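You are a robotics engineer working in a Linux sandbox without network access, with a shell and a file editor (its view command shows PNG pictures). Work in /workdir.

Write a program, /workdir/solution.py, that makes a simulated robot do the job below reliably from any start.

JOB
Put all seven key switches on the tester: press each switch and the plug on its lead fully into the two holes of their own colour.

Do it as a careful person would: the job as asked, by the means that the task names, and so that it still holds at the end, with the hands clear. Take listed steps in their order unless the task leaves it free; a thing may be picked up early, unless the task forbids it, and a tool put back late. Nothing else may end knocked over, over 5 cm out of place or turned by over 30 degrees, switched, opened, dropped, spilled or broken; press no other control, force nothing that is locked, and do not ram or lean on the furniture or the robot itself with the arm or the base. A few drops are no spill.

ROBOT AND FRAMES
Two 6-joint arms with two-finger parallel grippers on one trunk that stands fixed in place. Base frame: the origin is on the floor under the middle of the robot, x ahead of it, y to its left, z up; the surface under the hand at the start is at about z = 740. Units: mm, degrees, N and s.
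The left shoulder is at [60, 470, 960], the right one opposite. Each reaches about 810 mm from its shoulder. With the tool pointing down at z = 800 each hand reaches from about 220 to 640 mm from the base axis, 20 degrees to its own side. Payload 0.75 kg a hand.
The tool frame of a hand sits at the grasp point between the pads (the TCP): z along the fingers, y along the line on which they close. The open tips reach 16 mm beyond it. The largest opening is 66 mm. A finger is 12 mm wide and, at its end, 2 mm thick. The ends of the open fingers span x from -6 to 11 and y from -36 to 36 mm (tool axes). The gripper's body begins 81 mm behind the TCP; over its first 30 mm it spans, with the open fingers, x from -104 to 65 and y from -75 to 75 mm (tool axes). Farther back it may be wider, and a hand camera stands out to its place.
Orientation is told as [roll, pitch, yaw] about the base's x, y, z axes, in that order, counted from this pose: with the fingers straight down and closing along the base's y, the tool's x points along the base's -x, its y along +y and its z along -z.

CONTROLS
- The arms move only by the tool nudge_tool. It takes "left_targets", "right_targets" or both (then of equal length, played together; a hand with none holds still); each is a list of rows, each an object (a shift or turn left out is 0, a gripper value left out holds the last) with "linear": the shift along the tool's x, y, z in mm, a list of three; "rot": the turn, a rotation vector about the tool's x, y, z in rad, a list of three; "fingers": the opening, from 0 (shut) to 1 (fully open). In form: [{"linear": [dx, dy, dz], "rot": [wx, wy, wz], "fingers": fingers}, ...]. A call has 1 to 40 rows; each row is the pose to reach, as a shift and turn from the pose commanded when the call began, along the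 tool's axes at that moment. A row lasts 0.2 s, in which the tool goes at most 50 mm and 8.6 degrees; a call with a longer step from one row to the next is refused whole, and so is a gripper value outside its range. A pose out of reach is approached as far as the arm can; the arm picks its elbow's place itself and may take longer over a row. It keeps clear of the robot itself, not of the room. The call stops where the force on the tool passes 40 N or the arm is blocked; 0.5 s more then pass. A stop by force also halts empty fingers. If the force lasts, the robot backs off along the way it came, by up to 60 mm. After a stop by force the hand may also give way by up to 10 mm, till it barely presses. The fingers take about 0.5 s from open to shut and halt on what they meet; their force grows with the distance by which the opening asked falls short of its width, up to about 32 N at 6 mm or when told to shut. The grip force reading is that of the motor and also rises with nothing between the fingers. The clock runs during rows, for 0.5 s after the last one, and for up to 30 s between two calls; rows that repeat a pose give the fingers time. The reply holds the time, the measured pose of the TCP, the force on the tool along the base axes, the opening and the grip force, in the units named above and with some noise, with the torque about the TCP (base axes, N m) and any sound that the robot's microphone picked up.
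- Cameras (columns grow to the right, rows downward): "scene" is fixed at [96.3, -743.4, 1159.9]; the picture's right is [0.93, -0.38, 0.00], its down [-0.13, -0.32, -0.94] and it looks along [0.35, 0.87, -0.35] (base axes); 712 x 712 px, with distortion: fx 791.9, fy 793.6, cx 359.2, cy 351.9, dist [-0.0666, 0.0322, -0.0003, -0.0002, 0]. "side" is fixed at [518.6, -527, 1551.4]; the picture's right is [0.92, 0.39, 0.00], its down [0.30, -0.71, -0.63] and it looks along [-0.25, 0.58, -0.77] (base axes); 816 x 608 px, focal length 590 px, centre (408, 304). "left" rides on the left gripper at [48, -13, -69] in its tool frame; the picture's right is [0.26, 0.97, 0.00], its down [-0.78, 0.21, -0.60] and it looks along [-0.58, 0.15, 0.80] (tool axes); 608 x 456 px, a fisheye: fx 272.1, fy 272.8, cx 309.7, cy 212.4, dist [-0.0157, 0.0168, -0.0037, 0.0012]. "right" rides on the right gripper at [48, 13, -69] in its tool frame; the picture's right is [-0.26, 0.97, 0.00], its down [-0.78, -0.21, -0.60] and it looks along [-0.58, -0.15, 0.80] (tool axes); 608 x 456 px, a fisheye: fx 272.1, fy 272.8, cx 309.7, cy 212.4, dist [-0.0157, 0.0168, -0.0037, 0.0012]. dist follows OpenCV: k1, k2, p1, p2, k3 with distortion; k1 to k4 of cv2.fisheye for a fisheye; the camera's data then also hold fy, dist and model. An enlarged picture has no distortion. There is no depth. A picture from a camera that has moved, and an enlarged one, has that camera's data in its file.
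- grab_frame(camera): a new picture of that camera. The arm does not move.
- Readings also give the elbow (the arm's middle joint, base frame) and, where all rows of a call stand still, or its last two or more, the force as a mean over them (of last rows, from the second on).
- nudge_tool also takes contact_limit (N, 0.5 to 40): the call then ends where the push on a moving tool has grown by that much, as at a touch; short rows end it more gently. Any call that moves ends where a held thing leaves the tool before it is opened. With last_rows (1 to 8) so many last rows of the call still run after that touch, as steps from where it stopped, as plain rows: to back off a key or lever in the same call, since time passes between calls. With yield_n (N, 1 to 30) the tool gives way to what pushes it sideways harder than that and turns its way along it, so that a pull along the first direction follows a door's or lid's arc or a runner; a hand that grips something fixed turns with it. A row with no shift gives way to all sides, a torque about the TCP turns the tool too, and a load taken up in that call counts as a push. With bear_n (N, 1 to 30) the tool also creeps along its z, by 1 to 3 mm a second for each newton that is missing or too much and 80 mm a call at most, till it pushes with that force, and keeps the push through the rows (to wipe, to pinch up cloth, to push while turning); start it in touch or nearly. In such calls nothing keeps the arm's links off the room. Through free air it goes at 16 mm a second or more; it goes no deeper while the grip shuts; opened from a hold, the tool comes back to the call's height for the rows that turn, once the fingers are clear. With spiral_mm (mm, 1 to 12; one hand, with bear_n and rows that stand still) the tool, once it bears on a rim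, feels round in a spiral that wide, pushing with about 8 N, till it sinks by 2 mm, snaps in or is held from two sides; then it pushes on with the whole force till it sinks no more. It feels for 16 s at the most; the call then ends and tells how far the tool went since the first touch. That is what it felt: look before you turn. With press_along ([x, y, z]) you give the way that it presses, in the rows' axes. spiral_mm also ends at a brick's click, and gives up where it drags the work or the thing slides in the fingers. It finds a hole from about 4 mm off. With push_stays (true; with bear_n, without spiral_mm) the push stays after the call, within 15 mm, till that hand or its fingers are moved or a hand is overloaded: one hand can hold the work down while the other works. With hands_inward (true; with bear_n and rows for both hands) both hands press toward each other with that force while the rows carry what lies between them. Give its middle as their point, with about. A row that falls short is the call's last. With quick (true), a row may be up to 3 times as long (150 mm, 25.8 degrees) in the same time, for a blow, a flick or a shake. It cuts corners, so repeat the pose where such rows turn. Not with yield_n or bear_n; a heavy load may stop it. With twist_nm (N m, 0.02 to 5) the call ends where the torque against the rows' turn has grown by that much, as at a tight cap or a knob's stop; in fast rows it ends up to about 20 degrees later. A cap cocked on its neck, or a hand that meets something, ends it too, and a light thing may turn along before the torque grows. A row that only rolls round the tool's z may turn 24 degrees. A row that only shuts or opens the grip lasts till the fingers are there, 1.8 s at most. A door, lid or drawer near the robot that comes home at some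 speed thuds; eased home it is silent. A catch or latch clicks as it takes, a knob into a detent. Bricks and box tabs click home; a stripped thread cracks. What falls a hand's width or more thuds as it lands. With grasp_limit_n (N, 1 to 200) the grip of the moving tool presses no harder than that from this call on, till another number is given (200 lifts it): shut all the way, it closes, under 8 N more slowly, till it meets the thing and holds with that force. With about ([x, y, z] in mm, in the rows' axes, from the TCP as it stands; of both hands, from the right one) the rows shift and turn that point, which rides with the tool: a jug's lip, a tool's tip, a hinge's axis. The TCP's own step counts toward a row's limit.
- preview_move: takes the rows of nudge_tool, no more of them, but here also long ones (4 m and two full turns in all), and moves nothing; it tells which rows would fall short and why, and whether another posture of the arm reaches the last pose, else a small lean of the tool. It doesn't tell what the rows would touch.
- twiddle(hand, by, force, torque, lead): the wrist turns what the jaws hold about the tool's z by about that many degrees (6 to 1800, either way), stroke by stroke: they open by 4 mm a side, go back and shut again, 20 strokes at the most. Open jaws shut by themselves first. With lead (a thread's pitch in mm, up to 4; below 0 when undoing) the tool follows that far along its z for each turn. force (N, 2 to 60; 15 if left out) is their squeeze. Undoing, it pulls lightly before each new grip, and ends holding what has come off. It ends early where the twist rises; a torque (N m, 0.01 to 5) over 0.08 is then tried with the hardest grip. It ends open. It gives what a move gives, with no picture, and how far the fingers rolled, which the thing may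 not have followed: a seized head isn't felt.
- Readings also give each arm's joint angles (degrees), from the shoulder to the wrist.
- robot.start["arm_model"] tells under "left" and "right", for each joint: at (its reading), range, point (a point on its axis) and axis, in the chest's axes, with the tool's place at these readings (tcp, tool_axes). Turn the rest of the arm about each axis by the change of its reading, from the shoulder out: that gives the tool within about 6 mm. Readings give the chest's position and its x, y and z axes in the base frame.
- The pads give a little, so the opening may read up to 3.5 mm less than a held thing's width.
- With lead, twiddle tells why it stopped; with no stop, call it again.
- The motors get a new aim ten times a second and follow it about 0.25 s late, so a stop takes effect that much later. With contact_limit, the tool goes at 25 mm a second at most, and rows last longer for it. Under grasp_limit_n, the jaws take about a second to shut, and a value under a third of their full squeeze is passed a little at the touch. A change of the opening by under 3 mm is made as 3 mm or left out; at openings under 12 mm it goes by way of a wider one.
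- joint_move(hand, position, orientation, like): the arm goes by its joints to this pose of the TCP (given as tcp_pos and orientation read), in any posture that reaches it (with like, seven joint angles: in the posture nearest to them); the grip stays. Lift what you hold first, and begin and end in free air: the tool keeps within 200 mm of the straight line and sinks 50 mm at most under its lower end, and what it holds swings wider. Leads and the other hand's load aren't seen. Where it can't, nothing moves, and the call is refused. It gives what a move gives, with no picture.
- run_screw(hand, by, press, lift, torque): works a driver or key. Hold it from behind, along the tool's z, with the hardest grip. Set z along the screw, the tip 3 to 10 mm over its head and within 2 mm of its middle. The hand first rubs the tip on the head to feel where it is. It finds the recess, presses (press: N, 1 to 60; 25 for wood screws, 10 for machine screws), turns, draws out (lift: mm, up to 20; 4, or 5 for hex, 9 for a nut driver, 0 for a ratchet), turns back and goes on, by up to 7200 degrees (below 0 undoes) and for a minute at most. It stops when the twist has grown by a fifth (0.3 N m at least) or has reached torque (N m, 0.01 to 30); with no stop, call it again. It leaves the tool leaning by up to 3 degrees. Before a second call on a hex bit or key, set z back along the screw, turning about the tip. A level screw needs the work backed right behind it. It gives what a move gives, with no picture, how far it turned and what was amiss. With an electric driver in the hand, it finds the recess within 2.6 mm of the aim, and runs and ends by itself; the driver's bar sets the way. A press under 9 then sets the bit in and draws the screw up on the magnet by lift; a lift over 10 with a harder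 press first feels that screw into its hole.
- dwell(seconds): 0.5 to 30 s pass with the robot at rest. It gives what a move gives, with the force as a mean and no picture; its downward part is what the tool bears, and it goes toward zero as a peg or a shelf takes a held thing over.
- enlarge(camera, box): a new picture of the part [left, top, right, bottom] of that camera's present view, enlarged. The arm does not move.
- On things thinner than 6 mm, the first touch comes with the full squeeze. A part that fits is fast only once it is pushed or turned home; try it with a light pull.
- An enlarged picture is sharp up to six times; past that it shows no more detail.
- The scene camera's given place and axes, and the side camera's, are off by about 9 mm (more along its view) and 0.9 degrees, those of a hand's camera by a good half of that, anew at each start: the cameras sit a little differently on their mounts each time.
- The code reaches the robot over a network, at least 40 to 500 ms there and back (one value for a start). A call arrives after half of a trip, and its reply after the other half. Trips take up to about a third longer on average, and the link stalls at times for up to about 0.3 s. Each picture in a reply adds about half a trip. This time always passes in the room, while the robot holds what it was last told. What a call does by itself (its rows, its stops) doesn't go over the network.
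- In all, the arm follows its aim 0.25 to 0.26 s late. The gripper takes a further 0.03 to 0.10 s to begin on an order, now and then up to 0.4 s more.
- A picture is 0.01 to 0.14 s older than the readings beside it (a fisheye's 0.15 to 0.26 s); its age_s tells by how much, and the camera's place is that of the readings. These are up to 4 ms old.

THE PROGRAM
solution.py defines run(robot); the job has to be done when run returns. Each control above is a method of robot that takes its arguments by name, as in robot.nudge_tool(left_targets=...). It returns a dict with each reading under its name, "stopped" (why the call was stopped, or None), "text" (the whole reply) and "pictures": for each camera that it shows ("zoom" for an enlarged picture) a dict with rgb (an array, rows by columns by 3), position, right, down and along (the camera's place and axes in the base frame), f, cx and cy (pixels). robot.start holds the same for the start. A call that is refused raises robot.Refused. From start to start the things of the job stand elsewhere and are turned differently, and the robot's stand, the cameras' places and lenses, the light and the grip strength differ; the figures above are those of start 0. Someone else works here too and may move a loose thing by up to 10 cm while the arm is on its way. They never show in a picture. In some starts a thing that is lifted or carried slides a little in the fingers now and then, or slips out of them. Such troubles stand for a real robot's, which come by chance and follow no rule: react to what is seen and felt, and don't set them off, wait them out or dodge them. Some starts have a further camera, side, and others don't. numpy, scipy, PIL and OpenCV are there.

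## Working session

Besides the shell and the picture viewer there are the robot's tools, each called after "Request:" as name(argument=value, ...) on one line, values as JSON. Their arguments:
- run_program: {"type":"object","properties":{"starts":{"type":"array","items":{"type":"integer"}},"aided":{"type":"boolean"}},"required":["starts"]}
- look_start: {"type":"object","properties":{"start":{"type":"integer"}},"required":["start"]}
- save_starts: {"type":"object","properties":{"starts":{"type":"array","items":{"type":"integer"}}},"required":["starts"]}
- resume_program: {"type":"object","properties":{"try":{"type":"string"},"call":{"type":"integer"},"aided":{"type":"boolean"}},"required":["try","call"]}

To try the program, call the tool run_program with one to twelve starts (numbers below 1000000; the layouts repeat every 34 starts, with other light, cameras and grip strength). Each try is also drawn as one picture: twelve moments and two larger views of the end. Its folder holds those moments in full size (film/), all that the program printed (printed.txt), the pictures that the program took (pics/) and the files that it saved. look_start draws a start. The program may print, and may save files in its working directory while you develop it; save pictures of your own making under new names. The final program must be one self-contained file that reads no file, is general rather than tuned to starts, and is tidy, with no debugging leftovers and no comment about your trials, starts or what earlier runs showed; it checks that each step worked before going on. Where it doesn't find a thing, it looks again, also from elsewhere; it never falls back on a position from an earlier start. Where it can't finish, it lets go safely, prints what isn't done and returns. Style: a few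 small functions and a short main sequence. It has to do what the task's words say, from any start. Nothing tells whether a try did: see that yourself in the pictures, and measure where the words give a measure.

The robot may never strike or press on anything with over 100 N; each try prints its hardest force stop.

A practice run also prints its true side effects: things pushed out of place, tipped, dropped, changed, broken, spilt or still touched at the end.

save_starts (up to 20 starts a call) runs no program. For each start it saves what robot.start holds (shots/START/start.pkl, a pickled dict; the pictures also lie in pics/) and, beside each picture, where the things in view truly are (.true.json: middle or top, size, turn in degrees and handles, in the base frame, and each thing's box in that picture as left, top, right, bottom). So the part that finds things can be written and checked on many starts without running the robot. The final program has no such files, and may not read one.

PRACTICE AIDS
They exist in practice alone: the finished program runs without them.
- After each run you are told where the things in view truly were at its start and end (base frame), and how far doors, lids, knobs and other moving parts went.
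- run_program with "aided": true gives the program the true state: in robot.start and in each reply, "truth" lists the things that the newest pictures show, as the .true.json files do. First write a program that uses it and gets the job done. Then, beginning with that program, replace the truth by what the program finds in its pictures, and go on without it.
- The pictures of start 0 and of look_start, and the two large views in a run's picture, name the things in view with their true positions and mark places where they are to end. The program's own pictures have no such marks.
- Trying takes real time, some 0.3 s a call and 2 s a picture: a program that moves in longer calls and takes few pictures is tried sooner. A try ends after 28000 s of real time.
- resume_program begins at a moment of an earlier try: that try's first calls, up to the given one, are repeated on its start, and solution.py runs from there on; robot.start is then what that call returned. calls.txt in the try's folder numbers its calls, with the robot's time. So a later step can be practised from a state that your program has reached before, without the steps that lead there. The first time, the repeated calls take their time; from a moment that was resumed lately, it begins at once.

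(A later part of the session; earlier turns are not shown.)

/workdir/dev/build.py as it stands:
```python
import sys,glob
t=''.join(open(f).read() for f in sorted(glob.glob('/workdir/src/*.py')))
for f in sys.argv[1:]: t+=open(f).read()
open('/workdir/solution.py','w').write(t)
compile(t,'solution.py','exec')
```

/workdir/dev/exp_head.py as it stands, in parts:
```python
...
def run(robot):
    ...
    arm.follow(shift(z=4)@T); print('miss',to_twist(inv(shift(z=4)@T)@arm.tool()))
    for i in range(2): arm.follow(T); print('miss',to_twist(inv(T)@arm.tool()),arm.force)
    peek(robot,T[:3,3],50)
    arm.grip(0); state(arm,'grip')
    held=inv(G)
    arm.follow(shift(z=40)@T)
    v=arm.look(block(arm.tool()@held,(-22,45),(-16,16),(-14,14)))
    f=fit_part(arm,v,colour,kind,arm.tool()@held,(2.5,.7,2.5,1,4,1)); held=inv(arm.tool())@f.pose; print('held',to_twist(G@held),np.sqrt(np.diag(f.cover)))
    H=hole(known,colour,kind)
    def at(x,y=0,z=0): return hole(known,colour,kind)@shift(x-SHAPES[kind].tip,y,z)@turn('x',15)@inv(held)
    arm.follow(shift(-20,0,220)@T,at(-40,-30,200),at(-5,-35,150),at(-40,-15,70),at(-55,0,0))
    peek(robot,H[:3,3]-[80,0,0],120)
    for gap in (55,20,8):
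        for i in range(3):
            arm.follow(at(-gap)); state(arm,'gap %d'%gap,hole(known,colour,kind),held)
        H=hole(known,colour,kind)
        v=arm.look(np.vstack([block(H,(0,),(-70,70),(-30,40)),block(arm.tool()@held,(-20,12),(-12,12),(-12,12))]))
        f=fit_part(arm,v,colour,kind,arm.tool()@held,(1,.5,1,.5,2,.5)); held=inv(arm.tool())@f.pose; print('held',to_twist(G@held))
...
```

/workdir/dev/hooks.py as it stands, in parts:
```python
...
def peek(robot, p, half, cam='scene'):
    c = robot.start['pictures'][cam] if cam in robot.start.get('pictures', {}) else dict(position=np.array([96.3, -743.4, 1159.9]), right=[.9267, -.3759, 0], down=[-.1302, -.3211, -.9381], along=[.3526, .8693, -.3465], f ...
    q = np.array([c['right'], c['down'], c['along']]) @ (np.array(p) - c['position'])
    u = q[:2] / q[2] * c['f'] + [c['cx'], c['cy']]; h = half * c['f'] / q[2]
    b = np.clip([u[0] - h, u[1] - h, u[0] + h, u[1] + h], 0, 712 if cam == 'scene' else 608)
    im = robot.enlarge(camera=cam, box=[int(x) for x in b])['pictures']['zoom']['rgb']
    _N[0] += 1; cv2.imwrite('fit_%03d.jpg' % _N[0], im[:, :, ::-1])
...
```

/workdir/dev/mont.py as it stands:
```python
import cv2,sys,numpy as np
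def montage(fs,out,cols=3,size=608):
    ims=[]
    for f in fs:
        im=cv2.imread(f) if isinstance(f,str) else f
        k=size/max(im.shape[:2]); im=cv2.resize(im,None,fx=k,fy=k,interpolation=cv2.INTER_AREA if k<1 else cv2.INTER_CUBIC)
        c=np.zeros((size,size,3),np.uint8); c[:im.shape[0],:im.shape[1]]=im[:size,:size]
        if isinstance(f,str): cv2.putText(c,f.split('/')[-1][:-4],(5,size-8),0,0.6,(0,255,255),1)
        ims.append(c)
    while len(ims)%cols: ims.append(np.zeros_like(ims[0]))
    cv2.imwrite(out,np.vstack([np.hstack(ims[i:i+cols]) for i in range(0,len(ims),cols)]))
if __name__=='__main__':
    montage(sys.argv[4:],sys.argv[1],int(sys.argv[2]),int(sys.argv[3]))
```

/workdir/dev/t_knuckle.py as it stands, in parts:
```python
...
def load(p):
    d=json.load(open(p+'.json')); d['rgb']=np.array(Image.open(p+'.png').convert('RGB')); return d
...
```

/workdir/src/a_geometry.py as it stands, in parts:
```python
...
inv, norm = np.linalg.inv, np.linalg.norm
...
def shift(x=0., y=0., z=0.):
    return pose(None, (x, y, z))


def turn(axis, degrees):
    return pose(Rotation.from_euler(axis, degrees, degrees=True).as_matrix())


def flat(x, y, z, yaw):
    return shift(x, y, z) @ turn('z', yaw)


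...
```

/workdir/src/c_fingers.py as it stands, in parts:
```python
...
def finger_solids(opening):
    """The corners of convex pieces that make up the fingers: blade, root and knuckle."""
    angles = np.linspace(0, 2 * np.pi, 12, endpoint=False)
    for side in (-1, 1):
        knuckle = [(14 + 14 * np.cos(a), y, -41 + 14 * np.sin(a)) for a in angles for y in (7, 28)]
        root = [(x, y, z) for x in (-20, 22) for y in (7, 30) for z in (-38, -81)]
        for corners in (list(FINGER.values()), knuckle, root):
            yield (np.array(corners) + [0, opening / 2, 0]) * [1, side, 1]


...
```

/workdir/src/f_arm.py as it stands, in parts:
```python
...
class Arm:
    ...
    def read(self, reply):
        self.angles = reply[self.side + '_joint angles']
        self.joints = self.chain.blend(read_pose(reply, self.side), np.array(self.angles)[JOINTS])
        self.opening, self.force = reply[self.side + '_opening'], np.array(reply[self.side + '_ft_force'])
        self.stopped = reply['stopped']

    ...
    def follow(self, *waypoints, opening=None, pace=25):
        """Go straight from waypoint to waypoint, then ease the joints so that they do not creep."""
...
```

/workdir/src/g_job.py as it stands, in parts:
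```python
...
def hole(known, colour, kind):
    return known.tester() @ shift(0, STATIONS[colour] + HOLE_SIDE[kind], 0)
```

View /workdir/tmp/a.png

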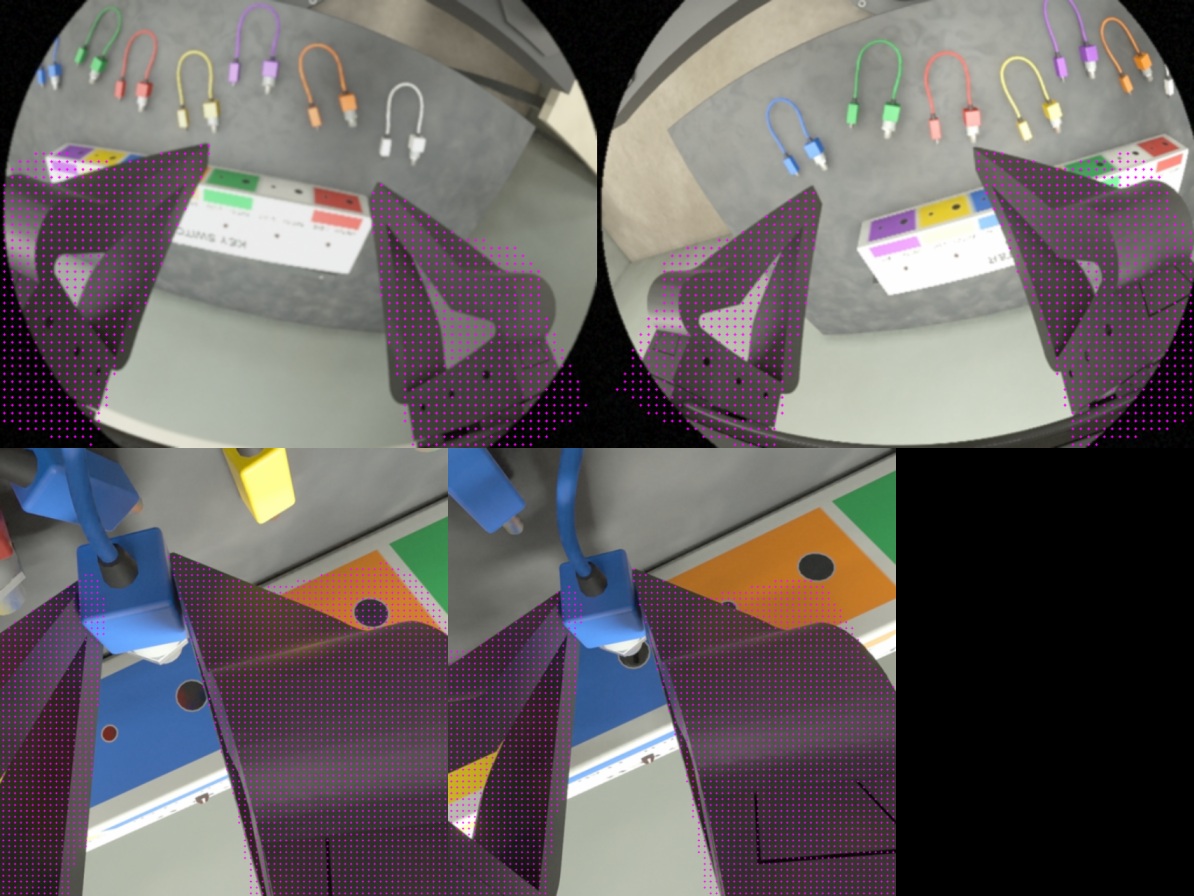

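```bash
cd /workdir; sed -i 's/-41 + 14 \* np.sin/-43 + 14 * np.sin/' src/c_fingers.py; python3 - <<'EOF'
s=open('/workdir/dev/exp_head.py').read()
s=s[:s.index("    H=hole(known,colour,kind)\n    def at")]
open('/workdir/dev/exp_pick.py','w').write(s)
EOF
cat > dev/exp4.py <<'EOF'
    S=flat(520,-330,775,0)
    def at(x,y,z,tilt=0,yaw=0): return S@shift(x,y,z)@turn('z',yaw)@turn('y',-tilt)@inv(held)
    def tell(tag):
        r=robot.grab_frame(camera='side'); 
        out=''
        for t in r['truth']:
            if 'blue' in t['name'] and 'lead' not in t['name']:
                out+='  %s %s %s'%(t['name'][5:9],np.array(t.get('middle',t.get('top')))-S[:3,3],t.get('turn',t.get('yaw')))
        print(tag,out or r['truth'][:2])
    arm.follow(shift(0,-30,240)@T)
    for tilt in (0,15,30):
        arm.follow(at(-10,-40,240,tilt)); robot.dwell(seconds=1); tell('hang %d'%tilt); peek(robot,S[:3,3]+[-60,-30,110],170)
    paths={'A':[(0,-40,215),(0,-40,170),(-60,-20,110),(-70,0,40),(-70,0,0)],
           'B':[(0,-40,215),(0,-40,170),(-60,-40,110),(-70,-40,60),(-70,0,0)],
           'C':[(0,-40,215),(0,-40,170),(-90,-10,110),(-90,10,30),(-70,0,0)],
           'D':[(-50,-40,215),(-50,-40,160),(-90,-20,90),(-70,0,0)]}
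    for name,path in list(paths.items())*2:
        arm.follow(at(-60,-30,120),at(*path[0][:2],240)); robot.dwell(seconds=1)
        arm.follow(*[at(*p) for p in path],pace=12); tell('land '+name)
        arm.follow(at(-25,0,0)); tell('  seat '+name); peek(robot,S[:3,3]+[-70,-30,0],100)
EOF
python3 dev/build.py dev/hooks.py dev/exp_pick.py dev/exp4.py; python3 -c "
import json; print(json.load(open('shots/0/pics/000_side.true.json'))[:2] if isinstance(json.load(open('shots/0/pics/000_side.true.json')),list) else str(json.load(open('shots/0/pics/000_side.true.json')))[:600])"
```

```text
{'time_s': 0.0, 'things': [{'name': 'red switch lead', 'centre': [353.0, -39.0, 744.0], 'corners': [[327.0, -55.0, 742.0], [397.0, -69.0, 746.0], [395.0, -16.0, 750.0], [327.0, -16.0, 742.0]], 'top_z': 750.0, 'box': [408, 363, 459, 404]}, {'name': 'red key switch', 'centre': [421.0, -19.0, 750.0], 'size': [20.0, 20.0, 56.0], 'yaw': -96.0, 'tilt': 90, 'foot_top_z': [740.0, 760.0], 'box': [458, 370, 492, 393]}, {'name': 'red test plug', 'centre': [418.0, -71.0, 746.0], 'size': [13.0, 13.0, 46.0], 'yaw': -96.0, 'tilt': 90, 'foot_top_z': [740.0, 753.0], 'box': [447, 401, 475, 418]}, {'name': 'whit
```

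```bash
cd /workdir; python3 - <<'EOF'
s=open('dev/exp4.py').read()
s=s.replace("""out+='  %s %s %s'%(t['name'][5:9],np.array(t.get('middle',t.get('top')))-S[:3,3],t.get('turn',t.get('yaw')))""","""out+='  %s %s yaw %s tilt %s z %s'%(t['name'][5:9],np.array(t['centre'])-S[:3,3],t.get('yaw',-90)+90,t.get('tilt'),t.get('foot_top_z'))""")
s=s.replace("for t in r['truth']:","for t in (r['truth']['things'] if isinstance(r['truth'],dict) else r['truth']):").replace("out or r['truth'][:2]","out")
open('dev/exp4.py','w').write(s)
EOF
python3 dev/build.py dev/hooks.py dev/exp_pick.py dev/exp4.py
```

```text
(no output)
```

Request:
run_program(starts=[0], aided=true)

```text
start 0: the program ran to its end; ended at 176 s after 89 calls; force stops 0; side effects: ks blue lead a is still touched; picture: runs/020_start0/film.png
truly, at the start (base frame, mm): red switch lead middle [353.0, -39.0, 744.0]; red key switch middle [421.0, -19.0, 750.0], turned -96.0 degrees; red test plug middle [418.0, -71.0, 746.0], turned -96.0 degrees; white switch lead middle [335.0, 385.0, 744.0]; white key switch middle [391.0, 430.0, 750.0], turned -74.0 degrees; white test plug middle [408.0, 380.0, 746.0], turned -74.0 degrees; green switch lead middle [315.0, -120.0, 744.0]; green key switch middle [386.0, -125.0, 750.0], turned -117.0 degrees; green test plug middle [364.0, -173.0, 746.0], turned -117.0 degrees; orange switch lead middle [326.0, 244.0, 744.0]; orange key switch middle [368.0, 302.0, 750.0], turned -58.0 degrees; orange test plug middle [397.0, 259.0, 746.0], turned -58.0 degrees; blue switch lead middle [339.0, -277.0, 744.0]; blue key switch middle [403.0, -245.0, 750.0], turned -86.0 degrees; blue test plug middle [409.0, -297.0, 746.0], turned -86.0 degrees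; yellow switch lead middle [377.0, 64.0, 744.0]
truly, at the end (base frame, mm): red switch lead middle [353.0, -39.0, 744.0]; red key switch middle [421.0, -19.0, 750.0], turned -96.0 degrees; red test plug middle [418.0, -71.0, 746.0], turned -96.0 degrees; white switch lead middle [335.0, 385.0, 744.0]; white key switch middle [391.0, 430.0, 750.0], turned -74.0 degrees; white test plug middle [408.0, 380.0, 746.0], turned -74.0 degrees; green switch lead middle [315.0, -120.0, 744.0]; green key switch middle [386.0, -125.0, 750.0], turned -117.0 degrees; green test plug middle [364.0, -173.0, 746.0], turned -117.0 degrees; orange switch lead middle [326.0, 244.0, 744.0]; orange key switch middle [368.0, 302.0, 750.0], turned -58.0 degrees; orange test plug middle [397.0, 259.0, 746.0], turned -58.0 degrees; blue switch lead middle [418.0, -340.0, 751.0]; blue key switch middle [506.0, -329.0, 775.0], turned -90.0 degrees; blue test plug middle [430.0, -415.0, 746.0], turned -142.0 degrees; yellow switch lead middle [377.0, 64.0, 744.0]
1.5]
miss [ 0.34 -0.31  0.32  0.1   0.16  0.05] [3.5 0.7 0.8]
grip F [ 0.9  1.7 -0.5] open 18.8
held [-0.27  0.03  1.2   0.08 -0.16 -0.13] [0.14 0.05 0.08 0.23 0.24 0.2 ]
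hang 0   key  [ -3. -39. 239.] yaw 0.0 tilt 93 z [1003.0, 1026.0]  test [-64. -55.  58.] yaw 219.0 tilt 10 z [809.0, 857.0]
hang 15   key  [ -1. -39. 244.] yaw 0.0 tilt 109 z [1001.0, 1038.0]  test [-61. -52.  49.] yaw 211.0 tilt 8 z [801.0, 848.0]
hang 30   key  [ -2. -38. 248.] yaw 0.0 tilt 124 z [999.0, 1047.0]  test [-50. -50.  41.] yaw 206.0 tilt 9 z [792.0, 839.0]
land A   key  [-59.   1.   1.] yaw 0.0 tilt 96 z [763.0, 789.0]  test [-66. -51. -29.] yaw 1.0 tilt 90 z [740.0, 753.0]
  seat A   key  [-15.   1.   1.] yaw 0.0 tilt 96 z [764.0, 789.0]  test [-49. -68. -29.] yaw -20.0 tilt 90 z [740.0, 753.0]
land B   key  [-58.   1.   3.] yaw 0.0 tilt 97 z [764.0, 791.0]  test [-67. -56. -29.] yaw 1.0 tilt 90 z [740.0, 753.0]
  seat B   key  [-15.   2.   0.] yaw 0.0 tilt 96 z [762.0, 788.0]  test [-54. -69. -29.] yaw -24.0 tilt 90 z [740.0, 753.0]
land C   key  [-57.   1.   3.] yaw 0.0 tilt 97 z [764.0, 791.0]  test [-72. -47. -29.] yaw 1.0 tilt 90 z [740.0, 753.0]
  seat C   key  [-15.   1.   2.] yaw 0.0 tilt 96 z [764.0, 790.0]  test [-52. -70. -29.] yaw -23.0 tilt 90 z [740.0, 753.0]
land D   key  [-59.   2.  -1.] yaw 0.0 tilt 94 z [762.0, 786.0]  test [-94. -70. -29.] yaw -23.0 tilt 90 z [740.0, 753.0]
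  seat D   key  [-13.   1.  -1.] yaw 0.0 tilt 94 z [762.0, 786.0]  test [-87. -84. -29.] yaw -51.0 tilt 90 z [740.0, 753.0]
land A   key  [-58.   1.  -1.] yaw 0.0 tilt 94 z [762.0, 786.0]  test [-67. -51. -29.] yaw 0.0 tilt 90 z [740.0, 753.0]
  seat A   key  [-14.   1.  -2.] yaw 0.0 tilt 94 z [761.0, 785.0]  test [-50. -69. -29.] yaw -22.0 tilt 90 z [740.0, 753.0]
land B   key  [-56.   2.   0.] yaw 0.0 tilt 94 z [763.0, 787.0]  test [-66. -56. -29.] yaw 1.0 tilt 90 z [740.0, 753.0]
  seat B   key  [-15.   0.  -2.] yaw 0.0 tilt 94 z [761.0, 785.0]  test [-54. -70. -29.] yaw -23.0 tilt 90 z [740.0, 753.0]
land C   key  [-58.   2.   0.] yaw 0.0 tilt 94 z [763.0, 786.0]  test [-73. -47. -29.] yaw 1.0 tilt 90 z [740.0, 753.0]
  seat C   key  [-14.   1.  -1.] yaw 0.0 tilt 94 z [762.0, 786.0]  test [-53. -69. -29.] yaw -24.0 tilt 90 z [740.0, 753.0]
land D   key  [-58.   1.   0.] yaw 0.0 tilt 94 z [763.0, 787.0]  test [-96. -71. -29.] yaw -24.0 tilt 90 z [740.0, 753.0]
  seat D   key  [-14.   1.   0.] yaw 0.0 tilt 94 z [763.0, 787.0]  test [-90. -85. -29.] yaw -52.0 tilt 90 z [740.0, 753.0]
```

```bash
cd /workdir; d=$(ls -d runs/* | tail -1); echo $d; grep -E 'hang|land|seat' $d/printed.txt | head -8;  python3 dev/mont.py tmp/a.png 4 450 $d/fit_009.jpg $d/fit_01*.jpg
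```

```text
runs/020_start0
hang 0   key  [ -3. -39. 239.] yaw 0.0 tilt 93 z [1003.0, 1026.0]  test [-64. -55.  58.] yaw 219.0 tilt 10 z [809.0, 857.0]
hang 15   key  [ -1. -39. 244.] yaw 0.0 tilt 109 z [1001.0, 1038.0]  test [-61. -52.  49.] yaw 211.0 tilt 8 z [801.0, 848.0]
hang 30   key  [ -2. -38. 248.] yaw 0.0 tilt 124 z [999.0, 1047.0]  test [-50. -50.  41.] yaw 206.0 tilt 9 z [792.0, 839.0]
land A   key  [-59.   1.   1.] yaw 0.0 tilt 96 z [763.0, 789.0]  test [-66. -51. -29.] yaw 1.0 tilt 90 z [740.0, 753.0]
  seat A   key  [-15.   1.   1.] yaw 0.0 tilt 96 z [764.0, 789.0]  test [-49. -68. -29.] yaw -20.0 tilt 90 z [740.0, 753.0]
land B   key  [-58.   1.   3.] yaw 0.0 tilt 97 z [764.0, 791.0]  test [-67. -56. -29.] yaw 1.0 tilt 90 z [740.0, 753.0]
  seat B   key  [-15.   2.   0.] yaw 0.0 tilt 96 z [762.0, 788.0]  test [-54. -69. -29.] yaw -24.0 tilt 90 z [740.0, 753.0]
land C   key  [-57.   1.   3.] yaw 0.0 tilt 97 z [764.0, 791.0]  test [-72. -47. -29.] yaw 1.0 tilt 90 z [740.0, 753.0]
```

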